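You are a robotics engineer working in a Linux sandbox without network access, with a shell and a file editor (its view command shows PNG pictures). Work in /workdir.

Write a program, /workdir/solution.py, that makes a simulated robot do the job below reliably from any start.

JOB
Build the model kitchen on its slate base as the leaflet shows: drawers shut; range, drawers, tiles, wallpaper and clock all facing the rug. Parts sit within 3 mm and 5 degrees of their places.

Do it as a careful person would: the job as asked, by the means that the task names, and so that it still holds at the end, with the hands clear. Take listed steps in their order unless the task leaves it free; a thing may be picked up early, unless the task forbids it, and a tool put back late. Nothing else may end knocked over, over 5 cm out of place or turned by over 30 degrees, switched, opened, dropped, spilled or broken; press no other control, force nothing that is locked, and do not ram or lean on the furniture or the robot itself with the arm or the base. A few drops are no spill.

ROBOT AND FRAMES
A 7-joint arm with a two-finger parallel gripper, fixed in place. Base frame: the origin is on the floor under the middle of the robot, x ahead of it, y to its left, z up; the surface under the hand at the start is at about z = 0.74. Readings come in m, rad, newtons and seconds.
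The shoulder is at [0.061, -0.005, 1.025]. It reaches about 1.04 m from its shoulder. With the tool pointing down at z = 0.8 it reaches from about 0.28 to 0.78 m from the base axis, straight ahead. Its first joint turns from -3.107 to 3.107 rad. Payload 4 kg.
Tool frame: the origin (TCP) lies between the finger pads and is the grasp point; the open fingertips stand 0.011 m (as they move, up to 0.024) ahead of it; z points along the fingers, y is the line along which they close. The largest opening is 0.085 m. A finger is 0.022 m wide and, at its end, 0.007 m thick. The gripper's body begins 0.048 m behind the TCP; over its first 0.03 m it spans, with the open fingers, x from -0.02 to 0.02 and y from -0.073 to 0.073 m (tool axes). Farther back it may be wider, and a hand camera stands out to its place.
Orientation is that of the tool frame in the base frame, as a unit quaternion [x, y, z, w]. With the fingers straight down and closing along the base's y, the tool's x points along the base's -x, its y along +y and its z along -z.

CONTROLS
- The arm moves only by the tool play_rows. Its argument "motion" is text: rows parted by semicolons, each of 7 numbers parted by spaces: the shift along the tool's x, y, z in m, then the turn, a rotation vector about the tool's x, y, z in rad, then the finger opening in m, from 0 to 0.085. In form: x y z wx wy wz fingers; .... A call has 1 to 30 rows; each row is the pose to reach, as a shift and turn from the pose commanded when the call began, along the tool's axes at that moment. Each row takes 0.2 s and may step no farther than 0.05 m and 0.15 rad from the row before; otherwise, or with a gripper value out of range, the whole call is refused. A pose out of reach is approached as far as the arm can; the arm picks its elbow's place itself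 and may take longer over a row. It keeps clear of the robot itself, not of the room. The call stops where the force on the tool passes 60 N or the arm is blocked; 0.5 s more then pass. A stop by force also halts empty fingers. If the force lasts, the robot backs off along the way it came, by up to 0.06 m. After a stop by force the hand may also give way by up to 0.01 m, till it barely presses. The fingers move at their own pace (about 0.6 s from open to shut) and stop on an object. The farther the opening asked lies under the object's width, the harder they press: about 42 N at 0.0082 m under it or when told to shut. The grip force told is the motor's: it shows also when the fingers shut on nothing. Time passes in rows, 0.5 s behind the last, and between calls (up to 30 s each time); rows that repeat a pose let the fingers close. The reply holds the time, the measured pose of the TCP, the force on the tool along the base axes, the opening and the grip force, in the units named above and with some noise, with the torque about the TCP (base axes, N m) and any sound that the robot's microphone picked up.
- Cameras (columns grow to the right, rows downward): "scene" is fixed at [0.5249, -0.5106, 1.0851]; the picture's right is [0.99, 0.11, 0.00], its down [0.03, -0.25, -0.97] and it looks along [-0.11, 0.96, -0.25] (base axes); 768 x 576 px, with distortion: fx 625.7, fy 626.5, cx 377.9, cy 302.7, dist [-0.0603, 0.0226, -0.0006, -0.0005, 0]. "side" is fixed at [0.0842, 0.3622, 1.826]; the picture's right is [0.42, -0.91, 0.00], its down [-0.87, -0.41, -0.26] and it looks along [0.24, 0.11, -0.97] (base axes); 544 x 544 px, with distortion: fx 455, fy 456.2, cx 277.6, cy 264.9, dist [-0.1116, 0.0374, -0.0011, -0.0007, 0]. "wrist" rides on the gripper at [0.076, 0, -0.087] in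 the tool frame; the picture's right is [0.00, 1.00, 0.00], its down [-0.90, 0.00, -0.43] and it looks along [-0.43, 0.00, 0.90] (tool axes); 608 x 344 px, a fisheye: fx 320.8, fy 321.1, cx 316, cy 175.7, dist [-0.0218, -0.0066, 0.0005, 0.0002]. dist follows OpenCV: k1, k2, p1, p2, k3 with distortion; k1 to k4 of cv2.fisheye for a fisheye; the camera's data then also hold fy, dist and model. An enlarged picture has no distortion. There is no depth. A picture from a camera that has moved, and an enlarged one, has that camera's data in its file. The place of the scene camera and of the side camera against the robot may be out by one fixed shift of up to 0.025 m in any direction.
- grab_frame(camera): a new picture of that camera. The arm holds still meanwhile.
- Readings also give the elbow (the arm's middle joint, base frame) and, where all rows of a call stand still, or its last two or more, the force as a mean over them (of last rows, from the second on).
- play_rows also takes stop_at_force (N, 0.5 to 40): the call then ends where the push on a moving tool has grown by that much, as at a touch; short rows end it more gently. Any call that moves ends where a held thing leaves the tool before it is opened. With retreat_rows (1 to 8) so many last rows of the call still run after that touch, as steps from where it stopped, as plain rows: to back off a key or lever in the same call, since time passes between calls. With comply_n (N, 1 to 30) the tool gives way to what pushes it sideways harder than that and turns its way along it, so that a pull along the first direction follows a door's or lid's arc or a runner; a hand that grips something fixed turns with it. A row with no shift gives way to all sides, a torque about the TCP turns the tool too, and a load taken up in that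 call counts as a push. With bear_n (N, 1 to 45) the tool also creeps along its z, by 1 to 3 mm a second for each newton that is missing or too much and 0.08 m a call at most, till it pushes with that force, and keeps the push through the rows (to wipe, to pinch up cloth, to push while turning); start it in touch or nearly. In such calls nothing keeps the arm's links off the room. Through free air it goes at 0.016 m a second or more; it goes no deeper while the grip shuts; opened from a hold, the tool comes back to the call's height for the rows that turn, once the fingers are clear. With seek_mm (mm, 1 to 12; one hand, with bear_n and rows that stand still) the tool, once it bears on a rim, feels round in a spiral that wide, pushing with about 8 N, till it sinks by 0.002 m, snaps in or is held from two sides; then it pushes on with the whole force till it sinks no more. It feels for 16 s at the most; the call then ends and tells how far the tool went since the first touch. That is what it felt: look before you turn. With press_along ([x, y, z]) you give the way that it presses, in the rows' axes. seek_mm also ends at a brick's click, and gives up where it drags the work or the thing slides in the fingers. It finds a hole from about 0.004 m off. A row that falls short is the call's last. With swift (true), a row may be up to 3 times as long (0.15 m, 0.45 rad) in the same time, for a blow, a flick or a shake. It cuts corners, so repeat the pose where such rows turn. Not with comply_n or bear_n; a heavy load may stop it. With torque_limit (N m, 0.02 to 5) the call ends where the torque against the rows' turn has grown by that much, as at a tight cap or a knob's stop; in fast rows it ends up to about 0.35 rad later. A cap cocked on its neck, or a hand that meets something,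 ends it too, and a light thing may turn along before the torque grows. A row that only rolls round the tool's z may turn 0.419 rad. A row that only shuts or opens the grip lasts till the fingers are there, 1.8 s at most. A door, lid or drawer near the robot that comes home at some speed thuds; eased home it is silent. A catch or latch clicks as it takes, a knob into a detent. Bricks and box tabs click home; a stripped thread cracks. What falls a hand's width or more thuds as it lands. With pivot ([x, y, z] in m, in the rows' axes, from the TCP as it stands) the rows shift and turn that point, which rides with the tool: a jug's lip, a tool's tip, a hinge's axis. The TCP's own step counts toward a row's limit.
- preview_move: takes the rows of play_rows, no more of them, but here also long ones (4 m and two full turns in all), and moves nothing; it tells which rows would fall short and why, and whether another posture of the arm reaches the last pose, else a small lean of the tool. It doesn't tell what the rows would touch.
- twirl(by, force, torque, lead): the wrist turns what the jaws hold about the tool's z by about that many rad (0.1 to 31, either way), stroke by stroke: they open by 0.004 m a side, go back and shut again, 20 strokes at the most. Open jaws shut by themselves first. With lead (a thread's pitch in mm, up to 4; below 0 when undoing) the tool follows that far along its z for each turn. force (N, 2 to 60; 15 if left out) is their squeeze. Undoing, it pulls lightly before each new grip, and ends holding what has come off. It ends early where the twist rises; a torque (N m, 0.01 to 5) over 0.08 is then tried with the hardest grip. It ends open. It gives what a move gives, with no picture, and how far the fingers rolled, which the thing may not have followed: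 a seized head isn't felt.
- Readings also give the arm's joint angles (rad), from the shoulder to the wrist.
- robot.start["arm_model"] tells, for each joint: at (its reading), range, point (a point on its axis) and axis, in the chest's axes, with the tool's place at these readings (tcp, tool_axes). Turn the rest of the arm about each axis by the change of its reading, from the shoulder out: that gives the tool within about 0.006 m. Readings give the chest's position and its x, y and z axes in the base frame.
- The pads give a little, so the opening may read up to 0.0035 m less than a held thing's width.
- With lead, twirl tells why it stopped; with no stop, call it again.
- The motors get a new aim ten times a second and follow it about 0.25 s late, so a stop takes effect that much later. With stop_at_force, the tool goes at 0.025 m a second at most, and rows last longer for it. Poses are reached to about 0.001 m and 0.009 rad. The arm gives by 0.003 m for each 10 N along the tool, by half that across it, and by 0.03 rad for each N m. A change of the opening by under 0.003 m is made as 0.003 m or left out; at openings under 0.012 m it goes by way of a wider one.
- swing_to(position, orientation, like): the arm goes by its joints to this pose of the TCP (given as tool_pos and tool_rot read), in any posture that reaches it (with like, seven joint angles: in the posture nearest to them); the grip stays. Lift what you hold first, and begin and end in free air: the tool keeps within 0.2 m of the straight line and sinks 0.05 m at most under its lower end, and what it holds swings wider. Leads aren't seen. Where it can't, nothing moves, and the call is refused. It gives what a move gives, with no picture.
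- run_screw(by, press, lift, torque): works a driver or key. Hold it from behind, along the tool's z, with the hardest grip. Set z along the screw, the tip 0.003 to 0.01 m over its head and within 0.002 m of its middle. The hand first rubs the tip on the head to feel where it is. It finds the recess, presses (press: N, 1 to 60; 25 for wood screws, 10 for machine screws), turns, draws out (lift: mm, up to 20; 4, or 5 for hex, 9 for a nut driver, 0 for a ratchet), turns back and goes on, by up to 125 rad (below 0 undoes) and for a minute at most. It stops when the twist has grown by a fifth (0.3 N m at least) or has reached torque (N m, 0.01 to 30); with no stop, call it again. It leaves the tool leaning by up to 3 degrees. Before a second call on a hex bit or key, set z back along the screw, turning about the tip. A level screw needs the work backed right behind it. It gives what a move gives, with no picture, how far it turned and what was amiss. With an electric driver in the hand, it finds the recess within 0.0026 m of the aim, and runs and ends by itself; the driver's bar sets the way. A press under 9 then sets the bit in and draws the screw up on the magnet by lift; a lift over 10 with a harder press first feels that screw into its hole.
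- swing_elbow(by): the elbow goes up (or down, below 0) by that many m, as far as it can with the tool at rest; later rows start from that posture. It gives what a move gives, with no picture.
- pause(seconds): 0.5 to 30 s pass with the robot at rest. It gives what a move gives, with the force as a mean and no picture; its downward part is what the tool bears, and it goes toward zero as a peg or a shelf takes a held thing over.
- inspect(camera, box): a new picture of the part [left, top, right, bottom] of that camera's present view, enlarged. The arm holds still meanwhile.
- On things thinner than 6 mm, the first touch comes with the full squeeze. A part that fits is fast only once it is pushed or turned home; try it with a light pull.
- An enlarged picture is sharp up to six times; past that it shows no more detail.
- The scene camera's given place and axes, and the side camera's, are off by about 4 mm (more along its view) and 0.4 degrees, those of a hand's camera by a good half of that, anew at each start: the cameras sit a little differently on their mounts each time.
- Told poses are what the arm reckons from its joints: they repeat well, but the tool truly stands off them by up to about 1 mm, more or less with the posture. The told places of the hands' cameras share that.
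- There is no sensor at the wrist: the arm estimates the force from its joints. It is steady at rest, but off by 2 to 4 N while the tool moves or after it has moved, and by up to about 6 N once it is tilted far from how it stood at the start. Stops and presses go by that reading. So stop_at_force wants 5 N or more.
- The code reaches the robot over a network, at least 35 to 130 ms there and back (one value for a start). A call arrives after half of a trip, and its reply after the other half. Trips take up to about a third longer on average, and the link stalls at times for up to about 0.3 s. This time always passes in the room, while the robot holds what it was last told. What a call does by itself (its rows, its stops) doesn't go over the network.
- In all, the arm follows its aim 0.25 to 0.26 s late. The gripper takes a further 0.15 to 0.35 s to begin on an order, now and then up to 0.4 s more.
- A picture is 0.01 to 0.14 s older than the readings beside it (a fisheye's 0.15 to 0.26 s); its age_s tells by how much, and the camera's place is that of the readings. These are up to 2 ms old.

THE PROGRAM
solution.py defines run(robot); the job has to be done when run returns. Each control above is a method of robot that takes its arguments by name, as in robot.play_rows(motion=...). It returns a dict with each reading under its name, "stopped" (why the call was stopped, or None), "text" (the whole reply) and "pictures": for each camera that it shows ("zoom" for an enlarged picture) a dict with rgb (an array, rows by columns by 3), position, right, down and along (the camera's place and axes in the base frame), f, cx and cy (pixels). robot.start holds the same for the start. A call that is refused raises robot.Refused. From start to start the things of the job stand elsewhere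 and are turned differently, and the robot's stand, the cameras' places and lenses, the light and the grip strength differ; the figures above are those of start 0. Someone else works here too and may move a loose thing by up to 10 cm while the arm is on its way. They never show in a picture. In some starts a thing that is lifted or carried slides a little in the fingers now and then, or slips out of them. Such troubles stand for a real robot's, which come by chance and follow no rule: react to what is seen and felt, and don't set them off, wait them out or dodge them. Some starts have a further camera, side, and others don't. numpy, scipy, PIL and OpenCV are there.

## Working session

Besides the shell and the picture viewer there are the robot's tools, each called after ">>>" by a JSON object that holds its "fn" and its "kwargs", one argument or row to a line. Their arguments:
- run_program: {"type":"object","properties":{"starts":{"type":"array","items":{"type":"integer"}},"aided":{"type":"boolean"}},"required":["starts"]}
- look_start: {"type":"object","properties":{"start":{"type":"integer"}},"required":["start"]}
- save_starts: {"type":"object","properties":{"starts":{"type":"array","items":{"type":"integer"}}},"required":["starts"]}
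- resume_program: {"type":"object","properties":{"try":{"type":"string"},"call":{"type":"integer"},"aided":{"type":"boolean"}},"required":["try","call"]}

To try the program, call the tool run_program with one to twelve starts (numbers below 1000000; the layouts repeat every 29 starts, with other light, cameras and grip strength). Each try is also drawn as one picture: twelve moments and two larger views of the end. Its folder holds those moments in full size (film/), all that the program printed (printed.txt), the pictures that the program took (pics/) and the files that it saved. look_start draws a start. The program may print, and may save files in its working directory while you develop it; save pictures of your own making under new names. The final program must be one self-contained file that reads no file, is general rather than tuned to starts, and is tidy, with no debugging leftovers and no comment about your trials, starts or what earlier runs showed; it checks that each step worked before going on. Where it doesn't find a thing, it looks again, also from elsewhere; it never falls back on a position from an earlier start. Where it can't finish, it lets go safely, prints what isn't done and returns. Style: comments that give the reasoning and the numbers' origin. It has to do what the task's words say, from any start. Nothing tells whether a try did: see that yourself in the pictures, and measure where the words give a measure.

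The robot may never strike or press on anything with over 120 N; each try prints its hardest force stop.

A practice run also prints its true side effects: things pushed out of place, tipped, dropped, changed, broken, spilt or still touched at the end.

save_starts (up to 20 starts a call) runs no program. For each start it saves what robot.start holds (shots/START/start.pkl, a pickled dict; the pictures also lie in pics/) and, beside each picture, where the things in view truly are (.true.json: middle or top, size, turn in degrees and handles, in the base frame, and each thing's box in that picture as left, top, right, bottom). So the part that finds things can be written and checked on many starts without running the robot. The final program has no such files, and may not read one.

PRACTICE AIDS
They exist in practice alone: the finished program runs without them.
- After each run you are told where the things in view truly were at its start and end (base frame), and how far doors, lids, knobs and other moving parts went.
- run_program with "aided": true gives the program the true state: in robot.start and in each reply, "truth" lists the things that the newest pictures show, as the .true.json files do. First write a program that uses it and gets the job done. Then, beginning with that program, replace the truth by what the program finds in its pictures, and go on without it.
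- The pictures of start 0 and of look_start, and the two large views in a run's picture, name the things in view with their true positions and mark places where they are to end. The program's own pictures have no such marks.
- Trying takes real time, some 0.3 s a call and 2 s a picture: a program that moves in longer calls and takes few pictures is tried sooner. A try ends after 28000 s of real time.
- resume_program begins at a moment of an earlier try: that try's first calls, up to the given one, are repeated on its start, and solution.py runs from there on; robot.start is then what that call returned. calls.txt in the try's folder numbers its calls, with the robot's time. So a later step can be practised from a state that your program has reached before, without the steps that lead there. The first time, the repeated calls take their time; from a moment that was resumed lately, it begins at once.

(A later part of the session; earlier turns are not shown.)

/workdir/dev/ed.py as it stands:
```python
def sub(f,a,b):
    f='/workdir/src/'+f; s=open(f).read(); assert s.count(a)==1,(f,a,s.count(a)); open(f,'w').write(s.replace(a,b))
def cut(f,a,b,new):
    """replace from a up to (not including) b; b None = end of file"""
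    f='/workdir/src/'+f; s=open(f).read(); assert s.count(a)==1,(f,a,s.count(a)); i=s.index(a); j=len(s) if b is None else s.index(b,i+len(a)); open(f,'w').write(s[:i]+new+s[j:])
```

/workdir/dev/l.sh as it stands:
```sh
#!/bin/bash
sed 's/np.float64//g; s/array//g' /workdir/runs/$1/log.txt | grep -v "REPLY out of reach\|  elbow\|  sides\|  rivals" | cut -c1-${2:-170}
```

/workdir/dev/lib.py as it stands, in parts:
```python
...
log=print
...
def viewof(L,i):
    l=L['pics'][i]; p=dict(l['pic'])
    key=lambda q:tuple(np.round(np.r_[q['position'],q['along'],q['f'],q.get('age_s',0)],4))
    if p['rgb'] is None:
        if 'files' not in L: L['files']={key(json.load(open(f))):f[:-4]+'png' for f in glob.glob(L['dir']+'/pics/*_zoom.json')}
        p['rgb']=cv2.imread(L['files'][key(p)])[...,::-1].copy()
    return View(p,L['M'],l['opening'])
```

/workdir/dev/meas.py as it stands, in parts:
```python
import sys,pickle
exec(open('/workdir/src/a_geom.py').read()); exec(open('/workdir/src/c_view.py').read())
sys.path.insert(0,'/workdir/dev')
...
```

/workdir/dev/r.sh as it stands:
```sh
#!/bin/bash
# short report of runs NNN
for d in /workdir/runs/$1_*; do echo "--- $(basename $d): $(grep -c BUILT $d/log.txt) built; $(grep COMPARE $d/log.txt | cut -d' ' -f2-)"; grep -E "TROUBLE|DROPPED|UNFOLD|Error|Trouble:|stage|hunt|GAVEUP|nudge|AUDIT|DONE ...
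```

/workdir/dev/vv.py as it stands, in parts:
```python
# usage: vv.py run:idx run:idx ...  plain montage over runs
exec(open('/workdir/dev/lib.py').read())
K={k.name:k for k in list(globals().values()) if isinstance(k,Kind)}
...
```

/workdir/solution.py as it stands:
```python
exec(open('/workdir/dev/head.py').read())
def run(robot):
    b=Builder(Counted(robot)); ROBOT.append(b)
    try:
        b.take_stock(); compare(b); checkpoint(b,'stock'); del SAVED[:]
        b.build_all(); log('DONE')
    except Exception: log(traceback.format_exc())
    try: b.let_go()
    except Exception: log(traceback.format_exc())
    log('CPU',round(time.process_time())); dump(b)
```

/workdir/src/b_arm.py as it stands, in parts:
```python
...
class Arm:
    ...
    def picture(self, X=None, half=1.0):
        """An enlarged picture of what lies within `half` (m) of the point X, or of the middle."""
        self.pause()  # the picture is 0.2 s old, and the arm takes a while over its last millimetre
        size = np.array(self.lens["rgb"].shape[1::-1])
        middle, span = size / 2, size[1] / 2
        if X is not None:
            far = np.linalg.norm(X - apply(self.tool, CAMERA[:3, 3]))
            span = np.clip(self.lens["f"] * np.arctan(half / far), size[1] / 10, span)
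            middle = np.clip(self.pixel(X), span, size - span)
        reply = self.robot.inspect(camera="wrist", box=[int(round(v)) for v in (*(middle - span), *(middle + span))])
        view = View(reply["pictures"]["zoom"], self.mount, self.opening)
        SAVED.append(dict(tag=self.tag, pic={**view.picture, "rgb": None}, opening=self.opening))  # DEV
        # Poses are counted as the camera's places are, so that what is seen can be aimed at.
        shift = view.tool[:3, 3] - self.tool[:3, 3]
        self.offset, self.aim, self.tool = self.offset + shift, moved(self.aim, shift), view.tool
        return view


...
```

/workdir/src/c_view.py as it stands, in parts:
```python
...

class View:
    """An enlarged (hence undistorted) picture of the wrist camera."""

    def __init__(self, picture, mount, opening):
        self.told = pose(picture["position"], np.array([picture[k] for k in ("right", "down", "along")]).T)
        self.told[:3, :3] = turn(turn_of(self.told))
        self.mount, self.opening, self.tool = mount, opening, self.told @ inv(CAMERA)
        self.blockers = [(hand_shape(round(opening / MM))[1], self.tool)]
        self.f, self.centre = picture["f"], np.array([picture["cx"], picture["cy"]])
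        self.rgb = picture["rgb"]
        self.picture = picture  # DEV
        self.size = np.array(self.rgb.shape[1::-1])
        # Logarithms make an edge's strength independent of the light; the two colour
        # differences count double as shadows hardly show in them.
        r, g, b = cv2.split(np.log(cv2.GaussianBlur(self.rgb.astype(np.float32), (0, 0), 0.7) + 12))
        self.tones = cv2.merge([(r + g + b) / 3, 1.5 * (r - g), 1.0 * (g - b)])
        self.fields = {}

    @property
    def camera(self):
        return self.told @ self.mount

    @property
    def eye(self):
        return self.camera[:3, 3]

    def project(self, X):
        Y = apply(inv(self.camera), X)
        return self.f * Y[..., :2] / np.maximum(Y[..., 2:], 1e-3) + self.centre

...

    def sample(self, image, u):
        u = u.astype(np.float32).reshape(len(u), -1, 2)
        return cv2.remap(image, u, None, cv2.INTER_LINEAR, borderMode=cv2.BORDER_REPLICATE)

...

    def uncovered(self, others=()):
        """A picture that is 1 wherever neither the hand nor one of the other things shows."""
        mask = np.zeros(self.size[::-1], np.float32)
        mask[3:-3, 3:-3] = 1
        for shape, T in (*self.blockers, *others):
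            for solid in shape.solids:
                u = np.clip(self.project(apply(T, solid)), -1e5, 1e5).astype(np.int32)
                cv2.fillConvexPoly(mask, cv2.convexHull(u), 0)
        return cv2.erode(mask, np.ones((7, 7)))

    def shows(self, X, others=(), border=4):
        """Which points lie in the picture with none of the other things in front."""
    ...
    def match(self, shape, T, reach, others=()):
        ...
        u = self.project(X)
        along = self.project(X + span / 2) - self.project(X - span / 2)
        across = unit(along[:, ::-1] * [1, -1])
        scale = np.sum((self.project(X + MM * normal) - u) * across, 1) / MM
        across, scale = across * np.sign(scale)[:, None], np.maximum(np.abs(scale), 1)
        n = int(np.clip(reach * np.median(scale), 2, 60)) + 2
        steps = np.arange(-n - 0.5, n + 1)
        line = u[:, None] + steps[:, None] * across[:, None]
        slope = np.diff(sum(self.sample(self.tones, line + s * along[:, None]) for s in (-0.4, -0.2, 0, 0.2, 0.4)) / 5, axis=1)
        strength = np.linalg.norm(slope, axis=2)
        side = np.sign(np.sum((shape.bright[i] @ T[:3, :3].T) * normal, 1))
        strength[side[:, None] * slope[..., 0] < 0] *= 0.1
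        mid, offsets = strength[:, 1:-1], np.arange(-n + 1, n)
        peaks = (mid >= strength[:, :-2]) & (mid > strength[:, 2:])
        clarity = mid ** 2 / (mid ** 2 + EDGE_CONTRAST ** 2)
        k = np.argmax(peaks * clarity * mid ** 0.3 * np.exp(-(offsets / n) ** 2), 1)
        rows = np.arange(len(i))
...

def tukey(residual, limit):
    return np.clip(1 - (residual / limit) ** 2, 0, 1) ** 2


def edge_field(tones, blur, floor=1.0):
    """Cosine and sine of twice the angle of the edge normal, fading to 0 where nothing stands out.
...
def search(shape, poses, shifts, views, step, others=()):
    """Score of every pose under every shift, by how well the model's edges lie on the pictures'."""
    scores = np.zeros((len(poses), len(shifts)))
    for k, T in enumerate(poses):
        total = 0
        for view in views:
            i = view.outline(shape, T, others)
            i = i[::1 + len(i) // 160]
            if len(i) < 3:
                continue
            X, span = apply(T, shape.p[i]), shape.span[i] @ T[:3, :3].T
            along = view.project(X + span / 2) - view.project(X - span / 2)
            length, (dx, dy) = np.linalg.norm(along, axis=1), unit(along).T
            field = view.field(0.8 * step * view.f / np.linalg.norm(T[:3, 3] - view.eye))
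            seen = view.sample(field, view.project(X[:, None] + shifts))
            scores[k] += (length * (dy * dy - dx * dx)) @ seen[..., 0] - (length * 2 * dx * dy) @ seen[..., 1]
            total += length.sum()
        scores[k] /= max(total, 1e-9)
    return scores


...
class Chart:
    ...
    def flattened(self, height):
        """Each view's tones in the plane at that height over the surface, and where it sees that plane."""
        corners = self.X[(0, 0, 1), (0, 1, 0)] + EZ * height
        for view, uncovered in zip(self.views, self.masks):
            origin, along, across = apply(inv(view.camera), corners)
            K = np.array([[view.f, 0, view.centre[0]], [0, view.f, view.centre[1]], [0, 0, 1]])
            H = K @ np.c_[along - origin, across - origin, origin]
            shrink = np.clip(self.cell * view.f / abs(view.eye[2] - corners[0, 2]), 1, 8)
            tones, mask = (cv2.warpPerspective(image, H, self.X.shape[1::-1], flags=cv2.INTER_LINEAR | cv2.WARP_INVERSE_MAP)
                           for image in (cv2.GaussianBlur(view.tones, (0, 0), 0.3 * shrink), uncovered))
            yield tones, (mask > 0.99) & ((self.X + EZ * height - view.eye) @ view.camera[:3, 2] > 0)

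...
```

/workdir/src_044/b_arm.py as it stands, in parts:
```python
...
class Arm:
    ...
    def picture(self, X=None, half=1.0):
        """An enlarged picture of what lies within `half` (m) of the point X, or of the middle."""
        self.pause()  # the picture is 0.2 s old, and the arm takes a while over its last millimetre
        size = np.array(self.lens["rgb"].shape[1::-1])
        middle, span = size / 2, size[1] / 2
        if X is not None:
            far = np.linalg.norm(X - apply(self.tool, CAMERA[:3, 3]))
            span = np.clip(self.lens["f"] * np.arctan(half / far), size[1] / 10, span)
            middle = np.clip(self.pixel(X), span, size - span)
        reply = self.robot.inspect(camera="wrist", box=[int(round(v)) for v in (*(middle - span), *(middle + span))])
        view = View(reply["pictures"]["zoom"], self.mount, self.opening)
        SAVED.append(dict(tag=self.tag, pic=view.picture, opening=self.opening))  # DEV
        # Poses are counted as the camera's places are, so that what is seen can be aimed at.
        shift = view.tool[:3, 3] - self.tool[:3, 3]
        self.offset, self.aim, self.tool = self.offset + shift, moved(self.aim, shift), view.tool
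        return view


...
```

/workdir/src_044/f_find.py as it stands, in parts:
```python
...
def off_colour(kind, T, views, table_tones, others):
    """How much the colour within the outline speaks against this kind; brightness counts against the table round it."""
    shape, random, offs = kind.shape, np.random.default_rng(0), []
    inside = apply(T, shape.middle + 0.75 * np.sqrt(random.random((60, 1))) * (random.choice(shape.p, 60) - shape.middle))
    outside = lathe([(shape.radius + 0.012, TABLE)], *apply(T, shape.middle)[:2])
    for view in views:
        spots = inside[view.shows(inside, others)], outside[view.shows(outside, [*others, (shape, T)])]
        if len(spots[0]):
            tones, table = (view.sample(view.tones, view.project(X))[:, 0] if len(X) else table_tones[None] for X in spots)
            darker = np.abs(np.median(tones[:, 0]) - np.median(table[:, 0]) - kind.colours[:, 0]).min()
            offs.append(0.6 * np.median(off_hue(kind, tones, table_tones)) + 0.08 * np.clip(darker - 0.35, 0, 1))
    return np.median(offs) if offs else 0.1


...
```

>>> {"fn": "run_program", "kwargs": {
  "starts": [0,8,11,1,2,3,6,13]
}}

```text
start 0: the program did not end by itself; ended at 198 s after 123 calls; force stops 0; side effects: none; picture: runs/045_start0/film.png
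truly, at the start (base frame, m): model range middle [0.253, 0.615, 0.778], turned -35.0 degrees; model hotplate lid middle [0.015, 0.649, 0.746], turned 38.0 degrees; model hotplate lid middle [0.074, 0.616, 0.746], turned 36.0 degrees; model scone board middle [0.518, 0.253, 0.749], turned -68.0 degrees; model unit carcass middle [0.241, 0.397, 0.776], turned -46.0 degrees; model worktop middle [0.138, 0.57, 0.744], turned -47.0 degrees; model drawer middle [0.59, 0.284, 0.749], turned 74.0 degrees; model drawer middle [0.618, 0.111, 0.749], turned 102.0 degrees; model drawer middle [0.42, 0.243, 0.749], turned 126.0 degrees; model unit carcass middle [0.111, 0.703, 0.776], turned -15.0 degrees; model worktop middle [0.187, 0.502, 0.744], turned -49.0 degrees; model drawer middle [0.349, 0.29, 0.749], turned 132.0 degrees; model drawer middle [0.674, 0.328, 0.749], turned 104.0 degrees; model drawer middle [0.602, 0.428, 0.749], turned 71.0 degrees; model tile panel middle [0.332, 0.76, 0.81], turned -26.0 degrees; model wallpaper wall middle [0.351, 0.8, 0.843], turned -26.0 degrees
truly, at the end (base frame, m): model range middle [0.253, 0.615, 0.778], turned -35.0 degrees; model hotplate lid middle [0.015, 0.649, 0.746], turned 38.0 degrees; model hotplate lid middle [0.074, 0.616, 0.746], turned 36.0 degrees; model scone board middle [0.518, 0.253, 0.749], turned -68.0 degrees; model unit carcass middle [0.241, 0.397, 0.776], turned -46.0 degrees; model worktop middle [0.138, 0.57, 0.744], turned -47.0 degrees; model drawer middle [0.59, 0.284, 0.749], turned 74.0 degrees; model drawer middle [0.618, 0.111, 0.749], turned 102.0 degrees; model drawer middle [0.42, 0.243, 0.749], turned 126.0 degrees; model unit carcass middle [0.111, 0.703, 0.776], turned -15.0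 degrees; model worktop middle [0.187, 0.502, 0.744], turned -49.0 degrees; model drawer middle [0.349, 0.29, 0.749], turned 132.0 degrees; model drawer middle [0.674, 0.328, 0.749], turned 104.0 degrees; model drawer middle [0.602, 0.428, 0.749], turned 71.0 degrees; model tile panel middle [0.332, 0.76, 0.81], turned -26.0 degrees; model wallpaper wall middle [0.351, 0.8, 0.843], turned -26.0 degrees

start 8: the program ran to its end; ended at 2440 s after 1712 calls; force stops 0; side effects: none; picture: runs/045_start8/film.png
truly, at the start (base frame, m): model range middle [0.232, 0.656, 0.778], turned -39.0 degrees; model hotplate lid middle [0.062, 0.662, 0.746], turned -33.0 degrees; model hotplate lid middle [-0.015, 0.7, 0.746], turned -89.0 degrees; model scone board middle [0.272, 0.305, 0.749], turned -126.0 degrees; model unit carcass middle [0.102, 0.718, 0.776], turned 34.0 degrees; model worktop middle [0.0, 0.569, 0.744], turned 87.0 degrees; model drawer middle [0.427, 0.13, 0.749], turned 144.0 degrees; model drawer middle [0.463, 0.277, 0.749], turned -42.0 degrees; model drawer middle [0.53, 0.424, 0.749], turned 90.0 degrees; model unit carcass middle [0.117, 0.602, 0.776], turned -21.0 degrees; model worktop middle [0.092, 0.519, 0.744], turned 136.0 degrees; model drawer middle [0.21, 0.358, 0.749], turned 12.0 degrees; model drawer middle [0.365, 0.207, 0.749], turned 4.0 degrees; model drawer middle [0.574, 0.266, 0.749], turned 110.0 degrees; model tile panel middle [0.283, 0.739, 0.81], turned -33.0 degrees; model wallpaper wall middle [0.307, 0.776, 0.843], turned -33.0 degrees
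truly, at the end (base frame, m): model range middle [0.335, 0.448, 0.8], turned -45.0 degrees; model hotplate lid middle [0.339, 0.443, 0.84], turned -31.0 degrees; model hotplate lid middle [0.367, 0.416, 0.84], turned -89.0 degrees; model scone board middle [0.305, 0.478, 0.843], turned -82.0 degrees; model unit carcass middle [0.405, 0.381, 0.798], turned -45.0 degrees; model worktop middle [0.404, 0.38, 0.835], turned -45.0 degrees; model drawer middle [0.403, 0.378, 0.799], turned -45.0 degrees; model drawer middle [0.265, 0.515, 0.78], turned -45.0 degrees; model drawer middle [0.266, 0.515, 0.819], turned -45.0 degrees; model unit carcass middle [0.268, 0.518, 0.798], turned -45.0 degrees; model worktop middle [0.267, 0.517, 0.835], turned 135.0 degrees; model drawer middle [0.265, 0.516, 0.799], turned -45.0 degrees; model drawer middle [0.403, 0.378, 0.78], turned -45.0 degrees; model drawer middle [0.402, 0.379, 0.819], turned -45.0 degrees; model tile panel middle [0.356, 0.47, 0.81], turned -45.0 degrees; model wallpaper wall middle [0.37, 0.484, 0.843], turned -45.0 degrees

start 11: the program ran to its end; ended at 2401 s after 1799 calls; force stops 0; side effects: none; picture: runs/045_start11/film.png
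truly, at the start (base frame, m): model range middle [0.029, 0.604, 0.778], turned -31.0 degrees; model hotplate lid middle [0.35, 0.575, 0.746], turned 143.0 degrees; model hotplate lid middle [0.167, 0.672, 0.746], turned 16.0 degrees; model scone board middle [0.691, 0.321, 0.749], turned -15.0 degrees; model unit carcass middle [0.203, 0.595, 0.776], turned -61.0 degrees; model worktop middle [0.145, 0.5, 0.744], turned -45.0 degrees; model drawer middle [0.474, 0.193, 0.749], turned -134.0 degrees; model drawer middle [0.572, 0.138, 0.749], turned -169.0 degrees; model drawer middle [0.636, 0.269, 0.749], turned -34.0 degrees; model unit carcass middle [0.271, 0.506, 0.776], turned -54.0 degrees; model worktop middle [0.316, 0.329, 0.744], turned -148.0 degrees; model drawer middle [0.39, 0.233, 0.749], turned 59.0 degrees; model drawer middle [0.608, 0.027, 0.749], turned 45.0 degrees; model drawer middle [0.551, 0.248, 0.749], turned -143.0 degrees; model tile panel middle [0.343, 0.726, 0.81], turned -55.0 degrees; model wallpaper wall middle [0.379, 0.751, 0.843], turned -55.0 degrees
truly, at the end (base frame, m): model range middle [0.441, 0.413, 0.8], turned -45.0 degrees; model hotplate lid middle [0.473, 0.381, 0.84], turned -37.0 degrees; model hotplate lid middle [0.445, 0.408, 0.84], turned 29.0 degrees; model scone board middle [0.411, 0.443, 0.843], turned -60.0 degrees; model unit carcass middle [0.511, 0.346, 0.798], turned -45.0 degrees; model worktop middle [0.373, 0.481, 0.835], turned -45.0 degrees; model drawer middle [0.371, 0.48, 0.799], turned -45.0 degrees; model drawer middle [0.508, 0.342, 0.819], turned -45.0 degrees; model drawer middle [0.371, 0.48, 0.78], turned -45.0 degrees; model unit carcass middle [0.374, 0.483, 0.798], turned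 -45.0 degrees; model worktop middle [0.509, 0.344, 0.835], turned 135.0 degrees; model drawer middle [0.508, 0.343, 0.78], turned -45.0 degrees; model drawer middle [0.508, 0.343, 0.799], turned -45.0 degrees; model drawer middle [0.371, 0.48, 0.819], turned -45.0 degrees; model tile panel middle [0.463, 0.434, 0.81], turned -45.0 degrees; model wallpaper wall middle [0.477, 0.448, 0.843], turned -45.0 degrees

start 1: the program did not end by itself; ended at 191 s after 128 calls; force stops 0; side effects: none; picture: runs/045_start1/film.png
truly, at the start (base frame, m): model range middle [0.49, 0.638, 0.778], turned -36.0 degrees; model hotplate lid middle [0.115, 0.484, 0.746], turned -29.0 degrees; model hotplate lid middle [0.256, 0.538, 0.746], turned -5.0 degrees; model scone board middle [0.764, -0.015, 0.749], turned 69.0 degrees; model unit carcass middle [0.084, 0.413, 0.776], turned 158.0 degrees; model worktop middle [0.275, 0.305, 0.744], turned 27.0 degrees; model drawer middle [0.415, 0.097, 0.749], turned 52.0 degrees; model drawer middle [0.592, 0.068, 0.749], turned -44.0 degrees; model drawer middle [0.641, 0.124, 0.749], turned -52.0 degrees; model unit carcass middle [0.315, 0.415, 0.776], turned 8.0 degrees; model worktop middle [0.159, 0.347, 0.744], turned -83.0 degrees; model drawer middle [0.544, -0.03, 0.749], turned 177.0 degrees; model drawer middle [0.332, 0.171, 0.749], turned -98.0 degrees; model drawer middle [0.696, 0.039, 0.749], turned -123.0 degrees; model tile panel middle [0.378, 0.501, 0.81], turned -45.0 degrees; model wallpaper wall middle [0.41, 0.533, 0.843], turned -45.0 degrees
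truly, at the end (base frame, m): model range middle [0.49, 0.638, 0.778], turned -36.0 degrees; model hotplate lid middle [0.115, 0.484, 0.746], turned -29.0 degrees; model hotplate lid middle [0.256, 0.538, 0.746], turned -5.0 degrees; model scone board middle [0.764, -0.015, 0.749], turned 69.0 degrees; model unit carcass middle [0.084, 0.413, 0.776], turned 158.0 degrees; model worktop middle [0.275, 0.305, 0.744], turned 27.0 degrees; model drawer middle [0.415, 0.097, 0.749], turned 52.0 degrees; model drawer middle [0.592, 0.068, 0.749], turned -44.0 degrees; model drawer middle [0.641, 0.124, 0.749], turned -52.0 degrees; model unit carcass middle [0.315, 0.415, 0.776], turned 8.0 degrees; model worktop middle [0.159, 0.347, 0.744], turned -83.0 degrees; model drawer middle [0.544, -0.03, 0.749], turned 177.0 degrees; model drawer middle [0.332, 0.171, 0.749], turned -98.0 degrees; model drawer middle [0.696, 0.039, 0.749], turned -123.0 degrees; model tile panel middle [0.378, 0.501, 0.81], turned -45.0 degrees; model wallpaper wall middle [0.41, 0.533, 0.843], turned -45.0 degrees

start 2: the program ran to its end; ended at 2580 s after 1846 calls; force stops 0; side effects: none; picture: runs/045_start2/film.png
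truly, at the start (base frame, m): model range middle [0.24, 0.498, 0.778], turned -42.0 degrees; model hotplate lid middle [0.104, 0.578, 0.746], turned -17.0 degrees; model hotplate lid middle [0.166, 0.646, 0.746], turned 100.0 degrees; model scone board middle [0.773, 0.106, 0.749], turned 61.0 degrees; model unit carcass middle [0.275, 0.285, 0.776], turned -153.0 degrees; model worktop middle [0.216, 0.404, 0.744], turned -7.0 degrees; model drawer middle [0.575, 0.007, 0.749], turned -113.0 degrees; model drawer middle [0.52, 0.135, 0.749], turned -167.0 degrees; model drawer middle [0.629, 0.237, 0.749], turned 150.0 degrees; model unit carcass middle [0.466, 0.686, 0.776], turned 7.0 degrees; model worktop middle [0.149, 0.47, 0.744], turned 48.0 degrees; model drawer middle [0.379, 0.189, 0.749], turned 139.0 degrees; model drawer middle [0.692, 0.115, 0.749], turned -135.0 degrees; model drawer middle [0.737, 0.193, 0.749], turned -147.0 degrees; model tile panel middle [0.327, 0.618, 0.81], turned -47.0 degrees; model wallpaper wall middle [0.36, 0.648, 0.843], turned -47.0 degrees
truly, at the end (base frame, m): model range middle [0.441, 0.342, 0.8], turned -45.0 degrees; model hotplate lid middle [0.446, 0.338, 0.84], turned -107.0 degrees; model hotplate lid middle [0.473, 0.31, 0.84], turned -4.0 degrees; model scone board middle [0.412, 0.372, 0.843], turned 30.0 degrees; model unit carcass middle [0.374, 0.412, 0.798], turned -45.0 degrees; model worktop middle [0.373, 0.41, 0.835], turned -45.0 degrees; model drawer middle [0.371, 0.41, 0.78], turned -45.0 degrees; model drawer middle [0.372, 0.409, 0.799], turned -45.0 degrees; model drawer middle [0.371, 0.41, 0.819], turned -45.0 degrees; model unit carcass middle [0.511, 0.275, 0.798], turned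 -45.0 degrees; model worktop middle [0.51, 0.273, 0.835], turned -45.0 degrees; model drawer middle [0.508, 0.272, 0.819], turned -45.0 degrees; model drawer middle [0.508, 0.272, 0.799], turned -45.0 degrees; model drawer middle [0.509, 0.272, 0.78], turned -45.0 degrees; model tile panel middle [0.462, 0.364, 0.81], turned -45.0 degrees; model wallpaper wall middle [0.477, 0.378, 0.843], turned -45.0 degrees

start 3: the program ran to its end; ended at 2784 s after 1686 calls; force stops 0; side effects: none; picture: runs/045_start3/film.png
truly, at the start (base frame, m): model range middle [0.244, 0.611, 0.778], turned -45.0 degrees; model hotplate lid middle [0.191, 0.514, 0.746], turned -107.0 degrees; model hotplate lid middle [0.177, 0.712, 0.746], turned 141.0 degrees; model scone board middle [0.68, 0.162, 0.749], turned 16.0 degrees; model unit carcass middle [0.036, 0.625, 0.776], turned -74.0 degrees; model worktop middle [0.086, 0.473, 0.744], turned -25.0 degrees; model drawer middle [0.41, 0.183, 0.749], turned 11.0 degrees; model drawer middle [0.495, 0.206, 0.749], turned -40.0 degrees; model drawer middle [0.337, 0.234, 0.749], turned 124.0 degrees; model unit carcass middle [0.141, 0.601, 0.776], turned 173.0 degrees; model worktop middle [0.182, 0.398, 0.744], turned -64.0 degrees; model drawer middle [0.478, 0.127, 0.749], turned -53.0 degrees; model drawer middle [0.548, 0.043, 0.749], turned -128.0 degrees; model drawer middle [0.576, 0.248, 0.749], turned -169.0 degrees; model tile panel middle [0.302, 0.709, 0.81], turned -35.0 degrees; model wallpaper wall middle [0.328, 0.746, 0.843], turned -35.0 degrees
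truly, at the end (base frame, m): model range middle [0.37, 0.413, 0.8], turned -45.0 degrees; model hotplate lid middle [0.375, 0.408, 0.84], turned -107.0 degrees; model hotplate lid middle [0.403, 0.381, 0.84], turned -174.0 degrees; model scone board middle [0.34, 0.443, 0.843], turned 122.0 degrees; model unit carcass middle [0.304, 0.483, 0.798], turned -45.0 degrees; model worktop middle [0.303, 0.482, 0.835], turned -45.0 degrees; model drawer middle [0.438, 0.343, 0.78], turned -45.0 degrees; model drawer middle [0.301, 0.48, 0.819], turned -45.0 degrees; model drawer middle [0.437, 0.343, 0.819], turned -45.0 degrees; model unit carcass middle [0.441, 0.346, 0.798], turned -45.0 degrees; model worktop middle [0.439, 0.344, 0.835], turned -45.0 degrees; model drawer middle [0.438, 0.342, 0.799], turned -45.0 degrees; model drawer middle [0.301, 0.48, 0.78], turned -45.0 degrees; model drawer middle [0.3, 0.48, 0.799], turned -45.0 degrees; model tile panel middle [0.392, 0.435, 0.81], turned -45.0 degrees; model wallpaper wall middle [0.406, 0.448, 0.843], turned -45.0 degrees

start 6: the program ran to its end; ended at 3091 s after 1771 calls; force stops 0; side effects: none; picture: runs/045_start6/film.png
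truly, at the start (base frame, m): model range middle [0.177, 0.675, 0.778], turned -27.0 degrees; model hotplate lid middle [0.075, 0.636, 0.746], turned 75.0 degrees; model hotplate lid middle [0.026, 0.563, 0.746], turned -53.0 degrees; model scone board middle [0.586, 0.399, 0.749], turned -102.0 degrees; model unit carcass middle [0.082, 0.76, 0.776], turned -61.0 degrees; model worktop middle [0.27, 0.286, 0.744], turned -75.0 degrees; model drawer middle [0.423, 0.253, 0.749], turned -175.0 degrees; model drawer middle [0.498, 0.339, 0.749], turned -178.0 degrees; model drawer middle [0.496, 0.082, 0.749], turned -116.0 degrees; model unit carcass middle [0.127, 0.574, 0.776], turned -55.0 degrees; model worktop middle [0.15, 0.428, 0.744], turned -24.0 degrees; model drawer middle [0.592, 0.16, 0.749], turned 64.0 degrees; model drawer middle [0.504, 0.195, 0.749], turned -125.0 degrees; model drawer middle [0.617, 0.256, 0.749], turned 166.0 degrees; model tile panel middle [0.284, 0.759, 0.81], turned -27.0 degrees; model wallpaper wall middle [0.305, 0.799, 0.843], turned -27.0 degrees
truly, at the end (base frame, m): model range middle [0.335, 0.448, 0.8], turned -45.0 degrees; model hotplate lid middle [0.34, 0.444, 0.84], turned 76.0 degrees; model hotplate lid middle [0.368, 0.416, 0.84], turned -24.0 degrees; model scone board middle [0.306, 0.478, 0.843], turned -27.0 degrees; model unit carcass middle [0.405, 0.381, 0.798], turned -45.0 degrees; model worktop middle [0.404, 0.38, 0.835], turned -45.0 degrees; model drawer middle [0.402, 0.379, 0.799], turned -45.0 degrees; model drawer middle [0.402, 0.378, 0.819], turned -45.0 degrees; model drawer middle [0.266, 0.515, 0.78], turned -45.0 degrees; model unit carcass middle [0.269, 0.518, 0.798], turned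 -45.0 degrees; model worktop middle [0.267, 0.516, 0.835], turned -45.0 degrees; model drawer middle [0.402, 0.378, 0.78], turned -45.0 degrees; model drawer middle [0.266, 0.515, 0.799], turned -45.0 degrees; model drawer middle [0.266, 0.514, 0.819], turned -45.0 degrees; model tile panel middle [0.357, 0.469, 0.81], turned -45.0 degrees; model wallpaper wall middle [0.303, 0.795, 0.843], turned -28.0 degrees

start 13: the program ran to its end; ended at 3906 s after 2281 calls; force stops 0; side effects: none; picture: runs/045_start13/film.png
truly, at the start (base frame, m): model range middle [0.173, 0.613, 0.778], turned -41.0 degrees; model hotplate lid middle [0.129, 0.744, 0.746], turned -80.0 degrees; model hotplate lid middle [0.155, 0.506, 0.746], turned -175.0 degrees; model scone board middle [0.52, 0.305, 0.749], turned 140.0 degrees; model unit carcass middle [0.039, 0.658, 0.776], turned -35.0 degrees; model worktop middle [0.065, 0.519, 0.744], turned -137.0 degrees; model drawer middle [0.399, 0.186, 0.749], turned 64.0 degrees; model drawer middle [0.321, 0.248, 0.749], turned 46.0 degrees; model drawer middle [0.512, 0.206, 0.749], turned -39.0 degrees; model unit carcass middle [0.387, 0.776, 0.776], turned -44.0 degrees; model worktop middle [0.218, 0.356, 0.744], turned 147.0 degrees; model drawer middle [0.529, 0.085, 0.749], turned 36.0 degrees; model drawer middle [0.645, 0.162, 0.749], turned 50.0 degrees; model drawer middle [0.602, 0.277, 0.749], turned 50.0 degrees; model tile panel middle [0.261, 0.683, 0.81], turned -42.0 degrees; model wallpaper wall middle [0.291, 0.716, 0.843], turned -42.0 degrees
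truly, at the end (base frame, m): model range middle [0.371, 0.413, 0.8], turned -45.0 degrees; model hotplate lid middle [0.403, 0.381, 0.84], turned -21.0 degrees; model hotplate lid middle [0.375, 0.408, 0.84], turned -160.0 degrees; model scone board middle [0.341, 0.443, 0.843], turned -101.0 degrees; model unit carcass middle [0.303, 0.483, 0.798], turned -45.0 degrees; model worktop middle [0.302, 0.481, 0.835], turned 135.0 degrees; model drawer middle [0.437, 0.343, 0.799], turned -47.0 degrees; model drawer middle [0.437, 0.343, 0.819], turned -47.0 degrees; model drawer middle [0.3, 0.48, 0.78], turned -45.0 degrees; model unit carcass middle [0.44, 0.346, 0.798], turned -47.0 degrees; model worktop middle [0.439, 0.344, 0.835], turned 133.0 degrees; model drawer middle [0.437, 0.343, 0.78], turned -47.0 degrees; model drawer middle [0.3, 0.48, 0.819], turned -45.0 degrees; model drawer middle [0.301, 0.48, 0.799], turned -45.0 degrees; model tile panel middle [0.391, 0.435, 0.81], turned -45.0 degrees; model wallpaper wall middle [0.406, 0.449, 0.843], turned -45.0 degrees
```

```bash
cd /workdir; for s in 0 1; do tail -3 runs/045_start$s/log.txt | cut -c1-200; tail -5 runs/045_start$s/printed.txt; tail -2 runs/045_start$s/calls.txt; done; for d in runs/045_*; do echo $d $(stat -c '%y' $d/solution.py | cut -c12-19) $(stat -c '%y' $d/cp_stock.pkl 2>/dev/null| cut -c12-19) $(stat -c '%y' $d/log.txt | cut -c12-19) $(grep CPU $d/log.txt); done; dmesg 2>/dev/null | tail -5; dev/r.sh 045 | grep -v UNFOLD
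```

```text
[198] hinge 0.53 -> hinge 0.53 [-540.62   94.96]
[198] hinge 0.49 -> hinge 0.49 [-475.98   93.82]
[198] scone board 0.87 -> scone board 0.87 [216.43 -45.02]
122 198.3 s pause
123 198.4 s inspect
[170] calibrated 17 [-0.18 -0.4   0.24] [ 0.    0.08 -0.17] [468.26 227.02 762.  ] -45.03085186118441
[183]   REPLY out of reach, approached as far as the arm can row 1
[183]   elbow -0.522 [-0.197, 0.604, -0.401, 1.555, -0.178, 0.489, 0.468]
127 191.0 s pause
128 191.0 s inspect
runs/045_start0 02:33:02 02:37:06
runs/045_start1 02:32:46 02:34:31
runs/045_start11 02:33:01 02:37:51 03:02:47 [2400] CPU 203
runs/045_start13 02:32:44 02:37:30 03:20:37 [3906] CPU 387
runs/045_start2 02:32:45 02:37:51 03:02:57 [2580] CPU 181
runs/045_start3 02:33:03 02:38:10 03:07:47 [2784] CPU 183
runs/045_start6 02:33:04 02:38:00 03:16:45 [3091] CPU 624
runs/045_start8 02:32:44 02:37:46 03:01:04 [2440] CPU 176
--- 045_start0: 0 built; 
--- 045_start1: 0 built; 
--- 045_start11: 20 built; COMPARE []
[886] TROUBLE SLIP
[886] DROPPED worktop at [ -29.54 -135.07 -2.8 ]
[949] hunt#160 worktop 0.81 -> 0.81 [ -30.2 -134.9 -18.2] up [ 0. -0. 1.]
[2040] TROUBLE the wallpaper wall does not go into its place
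[2062] TROUBLE the wallpaper wall finds no footing
[2105] TROUBLE the wallpaper wall does not show in the fingers
[2108] TROUBLE the arm stopped (short of its aim)
[2111] TROUBLE the arm stopped (short of its aim)
[2388] DONE
--- 045_start13: 20 built; COMPARE ['carc 0.2mm 180deg']
[365] swing rack 1 12.0 [125. 0. 48.93] [-0.64 0. -0.77] -0.0
[415] group rack [((0.4), ([ 0.17, -2.74, -0. ])), ((0.4), ([50.92, 2.32, 0. ]))]
[450] stage carcass 1.7 [-0.16 0.41 -0.9 ] -24 [0. 0. 1.] [0. 0. 1.]
[499] TROUBLE the arm stopped (short of its aim)
[503] TROUBLE the arm stopped (short of its aim)
[514] TROUBLE the carcass does not show in the fingers
[527] TROUBLE the carcass has been let down as it hung
[573] hunt#39 carcass 0.84 -> 0.49 [-377.24 -69.45 26.45] up [ 0.61 0.26 -0.75]
[613] hunt#42 carcass 0.43 -> 0.28 [-336.83 52.28 71.35] up [0.05 1. 0. ]
[743] hunt#54 carcass 0.75 -> 0.74 [-409.4 -18.5 14.5] up [0. 0. 1.]
[788] swing rack 1 -7.8043658618993845 [125. 0. 48.93] [-0.64 0. -0.77] -0.0
[848] group rack [((0.46), ([-2.17, 0.57, 0. ])), ((0.3), ([-42.08, -36.8 , 0. ])), ((0.26), ([164.62, 144.13, 0. ]))]
[858] TROUBLE the wallpaper wall has been moved
[881] group rack [((0.5), ([ 2.64, 1.85, -0. ])), ((0.32), ([-36.73, -40.18, -0. ])), ((0.21), ([ 72.13, 234.91, -0. ]))]
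[958] TROUBLE SLIP
[959] DROPPED carcass at [94.35 15.67 69.5 ]
[1028] hunt#83 carcass 0.59 -> 0.67 [92.3 3.13 34.38] up [-0.98 0.22 0.03]
[1388] TROUBLE SLIP
[1389] DROPPED drawer at [219.58 -21.05 5.61]
[1451] hunt#146 drawer 0.68 -> 0.68 [244.79 -21.58 -13.4 ] up [-0. 0. 1.]
[1718] TROUBLE the drawer caught on the carcass
[3112] TROUBLE the wallpaper wall is not in the fingers
[3144] group rack [((0.59), ([0.3 , 0.16, 0. ])), ((0.37), ([ 5.33, -5.16, 0. ])), ((0.28), ([-24.97, -23.89, 0. ])), ((0.23), ([-
[3191] TROUBLE the wallpaper wall is not in the fingers
[3220] group rack [((0.6), ([0.59, 0.16, 0. ])), ((0.38), ([ 3.19, -2.6 , 0. ])), ((0.27), ([-24.44, -23.7 , 0. ])), ((0.23), ([-4
[3266] TROUBLE the wallpaper wall is not in the fingers
[3298] group rack [((0.5), ([0.4 , 0.23, 0. ])), ((0.31), ([ 20.27, -20.65, 0. ])), ((0.25), ([ -7.15, -42.81, 0. ])), ((0.24), ([
[3896] DONE
--- 045_start2: 20 built; COMPARE []
[405] stage carcass 0.71 [ 0. 0.42 -0.91] 0 [0. 0. 1.] [0. 0. 1.]
[413] TROUBLE the carcass has been moved
[478] stage carcass 1.31 [ 0.14 0.76 -0.64] 8 [0. 0. 1.] [0. 0. 1.]
[1610] TROUBLE the mantel stuck on its way in
[1841] stage vase 1.53 [-0.07 -0.82 -0.57] -4 [-0. -0. 1.] [0. 0. 1.]
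[2568] DONE
--- 045_start3: 20 built; COMPARE []
[951] stage drawer 0.49 [ 0. 0. -1.] 0 [-0. -0. 1.] [0. 0. 1.]
[1271] TROUBLE SLIP
[1272] DROPPED range at [-215.46 70.15 125.5 ]
[1332] hunt#184 range 0.75 -> 0.67 [-238.56 66.07 16.4 ] up [ 0. -0. 1.]
[2768] DONE
--- 045_start6: 15 built; COMPARE []
[1019] TROUBLE the worktop stands beside its place
[1082] hunt#154 worktop 0.67 -> 0.65 [-97.57 18.22 76.4 ] up [0. 0.17 0.99]
[1122] hunt#157 worktop 0.60 -> 0.53 [-8.01 51.21 28.04] up [-0.96 -0. -0.26]
[1161] hunt#160 worktop 0.58 -> 0.51 [-8.16 48.41 33.82] up [-0.95 -0.29 -0.14]
[1389] TROUBLE the range did not stay where it was put
[1475] hunt#213 range 0.61 -> 0.55 [ 0.66 14.59 38.4 ] up [-0. -0. 1.]
[1500] hunt#216 range 0.52 -> 0.50 [ 1.04 15.52 40.22] up [0.01 0.98 0.19]
[1525] hunt#219 range 0.50 -> 0.38 [-68.75 51.77 109.01] up [ 0. -0. -1.]
[1525] adopted
[1956] TROUBLE the mantel has been moved
[2118] TROUBLE the mantel did not stay where it was put
[2211] hunt#308 mantel 0.50 -> 0.52 [ -0.32 43.86 118.04] up [-0. -0. 1.]
[2231] hunt#311 mantel 0.48 -> 0.33 [-48.06 -23.15 78.3 ] up [0. 0.99 0.17]
[2254] hunt#314 mantel 0.37 -> 0.29 [ 20.37 23.62 102.71] up [-0.12 0.12 0.99]
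[2365] hunt#325 mantel 0.35 -> 0.25 [-18.33 60.9 99.61] up [0.99 0. 0.14]
[2393] hunt#328 mantel 0.35 -> 0.27 [-20.52 76.8 8.78] up [-0.02 0.08 -1. ]
[2418] hunt#331 mantel 0.34 -> 0.26 [ 17.01 -18.88 81.8 ] up [0.01 0.1 1. ]
[2619] hunt#356 mantel 0.47 -> 0.38 [-243.79 187.06 13.28] up [-0. -0.05 -1. ]
[2636] hunt#359 mantel 0.38 -> 0.34 [ 1.74 32.72 89.04] up [-0.02 -0.98 0.22]
[2657] hunt#362 mantel 0.36 -> 0.54 [ 1.03 47.41 80.56] up [-0. -0.96 0.29]
[2673] TROUBLE the mantel has been moved
[2794] hunt#375 mantel 0.34 -> 0.25 [ -50.21 -182.69 -11.25] up [0.02 0.97 0.23]
[2811] hunt#378 mantel 0.32 -> 0.18 [ 16.09 -59.18 99.7 ] up [ 0.99 -0.03 0.15]
[2837] hunt#381 mantel 0.31 -> 0.25 [-15.07 73.86 9.28] up [-0. -0.97 0.23]
[3040] hunt#408 mantel 0.48 -> 0.38 [ 1.43 29.4 89.26] up [-0. -1. 0.01]
[3061] hunt#411 mantel 0.48 -> 0.44 [-261.13 179.95 11.35] up [-0. -0. 1.]
[3084] hunt#414 mantel 0.47 -> 0.42 [ -0.91 39.58 103.53] up [ 0. 0.43 -0.9 ]
[3084] TROUBLE the mantel is nowhere to be seen
<run_path>.Trouble: the mantel is nowhere to be seen
SystemError: dev abort
--- 045_start8: 20 built; COMPARE []
[819] stage drawer 0.36 [ 0. 0. -1.] 0 [-0. -0. 1.] [0. 0. 1.]
[1242] TROUBLE the hotplate lid has been moved
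[2428] DONE
```

```bash
cd /workdir; grep -n "\.rgb\|\.tones\|\.sample(\|\.fields" src/*.py | cut -c1-170; cat > /tmp/e3.py <<'E'
exec(open('/workdir/dev/ed.py').read())
cut('c_view.py','        self.rgb = picture["rgb"]\n','    @property\n    def camera','''        self.picture = {**picture, "rgb": None}  # DEV
        self.size = np.array(picture["rgb"].shape[1::-1])
        # Logarithms make an edge's strength independent of the light; the two colour
        # differences count double as shadows hardly show in them.
        r, g, b = cv2.split(np.log(cv2.GaussianBlur(picture["rgb"].astype(np.float32), (0, 0), 0.7) + 12))
        self.packed = np.rint(cv2.merge([(r + g + b) / 3, 1.5 * (r - g), 1.0 * (g - b)]) / TONE_STEP).astype(np.int16)

''')
sub('c_view.py','''class View:
''','''TONE_STEP = np.float32(1 / 4096)  # tones are kept in 16 bits, as there can be fifty views at a time


class View:
''')
cut('c_view.py','    def sample(self, image, u):','    def uncovered(self','''    def tones(self, u):
        return sample(self.packed, u) * TONE_STEP

    @functools.lru_cache(8)
    def field(self, blur):
        """Edge directions of the picture, smoothed over about `blur` pixels."""
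        return edge_field(self.packed * TONE_STEP, blur)

''')
sub('c_view.py','''        """A picture that is 1 wherever neither the hand nor one of the other things shows."""
        mask = np.zeros(self.size[::-1], np.float32)
        mask[3:-3, 3:-3] = 1
''','''        """A picture that is white wherever neither the hand nor one of the other things shows."""
        mask = np.zeros(self.size[::-1], np.uint8)
        mask[3:-3, 3:-3] = 255
''')
sub('c_view.py','self.sample(self.tones, line + s * along[:, None])','self.tones(line + s * along[:, None])')
sub('c_view.py','''def tukey(''','''def sample(image, u):
    return cv2.remap(image, u.astype(np.float32).reshape(len(u), -1, 2), None, cv2.INTER_LINEAR, borderMode=cv2.BORDER_REPLICATE)


def tukey(''')
sub('c_view.py','''            field = view.field(0.8 * step * view.f / np.linalg.norm(T[:3, 3] - view.eye))
            seen = view.sample(field, view.project(X[:, None] + shifts))
''','''            octave = round(np.log2(0.8 * step * view.f / np.linalg.norm(T[:3, 3] - view.eye)))
            seen = sample(view.field(2.0 ** np.clip(octave, 0, 3)), view.project(X[:, None] + shifts))
''')
sub('c_view.py','cv2.GaussianBlur(view.tones, (0, 0), 0.3 * shrink)','cv2.GaussianBlur(view.packed * TONE_STEP, (0, 0), 0.3 * shrink)')
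sub('c_view.py','(mask > 0.99)','(mask > 252)')
sub('f_find.py','view.sample(view.tones, view.project(X))[:, 0]','view.tones(view.project(X))[:, 0]')
sub('b_arm.py','pic={**view.picture, "rgb": None}','pic=view.picture')
s=open('dev/lib.py').read().replace("    return View(p,L['M'],l['opening'])","    v=View(p,L['M'],l['opening']); v.rgb=p['rgb']; return v"); open('dev/lib.py','w').write(s)
E
python3 /tmp/e3.py; python3 dev/mem.py 045_start8 | tr '\n' ';' | sed 's/np.float64//g; s/->[^;]*;/;/g' | cut -c1-1500
```

```text
src/c_view.py:14:        self.rgb = picture["rgb"]
src/c_view.py:16:        self.size = np.array(self.rgb.shape[1::-1])
src/c_view.py:19:        r, g, b = cv2.split(np.log(cv2.GaussianBlur(self.rgb.astype(np.float32), (0, 0), 0.7) + 12))
src/c_view.py:20:        self.tones = cv2.merge([(r + g + b) / 3, 1.5 * (r - g), 1.0 * (g - b)])
src/c_view.py:21:        self.fields = {}
src/c_view.py:46:        if blur not in self.fields:
src/c_view.py:47:            self.fields[blur] = edge_field(self.tones, blur)
src/c_view.py:48:        return self.fields[blur]
src/c_view.py:106:        slope = np.diff(sum(self.sample(self.tones, line + s * along[:, None]) for s in (-0.4, -0.2, 0, 0.2, 0.4)) / 5, axis=1)
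src/c_view.py:160:            seen = view.sample(field, view.project(X[:, None] + shifts))
src/c_view.py:215:        self.tones, count = np.zeros(self.X.shape, np.float32), np.zeros((*i.shape, 1))
src/c_view.py:217:            self.tones += tones * mask[..., None]
src/c_view.py:219:        self.tones /= np.maximum(count, 1)
src/c_view.py:231:                           for image in (cv2.GaussianBlur(view.tones, (0, 0), 0.3 * shrink), uncovered))
src/f_find.py:54:            tones, table = (view.sample(view.tones, view.project(X))[:, 0] if len(X) else table_tones[None] for X in spots)
src/f_find.py:68:    handicap = 0.6 * off_hue(kind, cv2.GaussianBlur(np.where(chart.seen[..., None], chart.tones, table_tones), (0, 0), blur), table_tones)
src/g_scout.py:150:        self.table_tones = np.median(chart.tones[chart.seen], 0)
import 98;42 views 211 0.8719300849999999;[(0.6), (0.3), (0.28), (0.28), (0.27), (0.26)];[(0.56), (0.53), (0.39), (0.38), (0.36), (0.31)];tall 325 6.25286908; range 0.73 ; carcass 0.80 ; carcass 0.73 ; mantel 0.84 ; drawer 0.80 ; drawer 0.77 ; drawer 0.76 ; drawer 0.76 ; drawer 0.75 ; drawer 0.75 ; worktop 0.74 ; worktop 0.72 ; hinge 0.50 ; hinge 0.47 ; scone board 0.85 ; vase 0.68 ; plant 0.75 ; clock 0.65 ; hotplate lid 0.76 ; hotplate lid 0.75 ; nut 0.63 ; nut 0.57 ; nut 0.51 ; nut 0.48 ;find 365 23.486110488999998;
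```

```bash
cd /workdir; dev/l.sh 045_start6 150 | sed -n '/=== 8/,/TROUBLE/p' | tail -22; dev/l.sh 045_start6 150 | sed -n '/=== 10/,/TROUBLE/p' | tail -22; dev/l.sh 045_start6 150 | grep -B12 "TROUBLE the mantel did not"
```

```text
[1328]   fit#193 range 0.61 474 [ 1.3  -1.07  0.  ] -0.0 
[1328]   fit#193 range 0.61 474 [ 1.3  -1.07  0.  ] -0.0 
[1331]   fit#194 range 0.61 462 [0.05 0.09 0.  ] -0.0 
[1331]   fit#194 range 0.61 936 [0.03 0.04 0.  ] -0.0 
[1335]   fit#195 range 0.58 338 [-0.48 -0.06  0.  ] 0.0 
[1335]   fit#195 range 0.62 1274 [-0.1  -0.04  0.  ] 0.1 
[1338]   gripped 50.9 50.7 24.7 [ 0.4  -0.54  0.98]
[1339]   fit#196 range 0.60 338 [-0.9  -1.53  0.  ] -0.2 
[1341]   low way (38, (0.0))
[1356]   held#197 0.79
[1359]   fit#198 base 0.74 738 [-0.07  0.47  0.  ] -0.3 
[1362]   held#199 0.78
[1363]   fit#200 base 0.71 1488 [0.16 0.15 0.  ] 0.1 
[1366]   held#201 0.77
[1368]   fit#202 base 0.69 2361 [-0.11 -0.22  0.  ] -0.1 
[1371]   held#203 0.62
[1373]   fit#204 base 0.71 3515 [-0.07  0.02  0.  ] 0.1 
[1376]   held#205 0.68
[1378]   fit#206 base 0.74 4683 [0.02 0.16 0.  ] 0.1 
[1382]   feel [0. 0. 0.] [-0.4   0.6  -0.07] [ 0.71 -0.11 -2.61]
[1389]   fit#208 range 0.49 806 [-0.96 -0.51  0.  ] 0.9 
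[1389] TROUBLE the range did not stay where it was put
[1848]   low way (30, (0.007))
[1859]   panel#271 0.97 126 [ 0.    0.05 -0.  ] [ 0.   -3.76 -0.09] 6.1
[1860]   fit#272 base 0.72 1369 [ 0.15 -0.38  0.  ] 0.0 
[1864]   touched [-0.15  0.66  2.79] [-0.16 -1.8  10.03]
[1867]   panel#273 0.87 125 [-0.    0.04 -0.  ] [-0.    0.07 -0.04] 6.1
[1870]   fit#274 base 0.75 2767 [-0.03 -0.04  0.  ] 0.0 
[1872]   panel#275 0.87 125 [0.   0.02 0.  ] [ 0.04 -0.03 -0.02] 6.1
[1873]   corner [-2.29 -0.33 18.95] [-0.1   1.58  0.05]
[1876]   feel [0. 0. 0.] [-1.49  0.15  0.22] [ 0.26 -1.07 -2.57]
[1878]   ease 4 [-1.48  0.47  0.21] [-0.    0.44 -0.1 ] [-0.58 -0.38 -2.02]
[1881]   ease 7 [-1.26  0.32  0.38] [ 0.07  0.51 -0.06] [-1.29  0.39 -1.58]
[1883]   ease 9 [-0.42  0.38  0.32] [-0.09  0.42 -0.16] [-0.74  0.86 -1.88]
[1886]   ease 16 [-0.15  0.36  0.13] [-0.04  0.24 -0.17] [ 0.36  0.35 -1.35]
[1936]   slotted#279 0.53 1471 [0.62 0.28 0.25] [ 0.08 -0.09 -0.02]
[1936] BUILT 14 tile panel [0.62 0.28 0.25] -0.0
[1936] CHECKPOINT 14 1223
[1936] === 15 mantel
[1956]   fit#281 mantel 0.48 1809 [-0.62 -0.26  0.  ] -0.1 
[1956]   fit#281 mantel 0.45 1810 [-0.44 -0.44  0.  ] -0.1 
[1956]   marks 0.57
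[1956]   marks 0.12
[1956] TROUBLE the mantel has been moved
[2058]   low way (15, (0.0))
[2064]   held#295 0.69
[2066]   fit#296 tile panel 0.83 231 [-0.7   0.26  0.  ] 0.0 lean -0.03
[2068]   held#297 0.67
[2070]   fit#298 tile panel 0.85 456 [ 0.03  0.06 -0.  ] -0.0 lean -0.03
[2075]   held#299 0.66
[2078]   feel [ 0.  0. -0.] [ 0.47  0.49 -0.2 ] [-0.51  0.43 -1.66]
[2081]   ease 4 [-0.42  0.56 -0.28] [-0.13  0.08  0.14] [-0.83  0.23 -1.63]
[2083]   ease 7 [-0.67  0.55 -0.18] [0.16 0.03 0.13] [-0.88 -0.1  -1.62]
[2086]   ease 9 [-0.23  0.46 -0.38] [-0.04  0.1   0.14] [-0.59  0.29 -0.91]
[2088]   ease 8 [-0.04  0.71  0.12] [-0.11  0.02  0.14] [-0.76 -0.08 -0.38]
[2118]   slotted#303 0.48 2667 [-0.16  0.   -0.43] [ 0.24 -0.01  0.12]
[2118] TROUBLE the mantel did not stay where it was put
```

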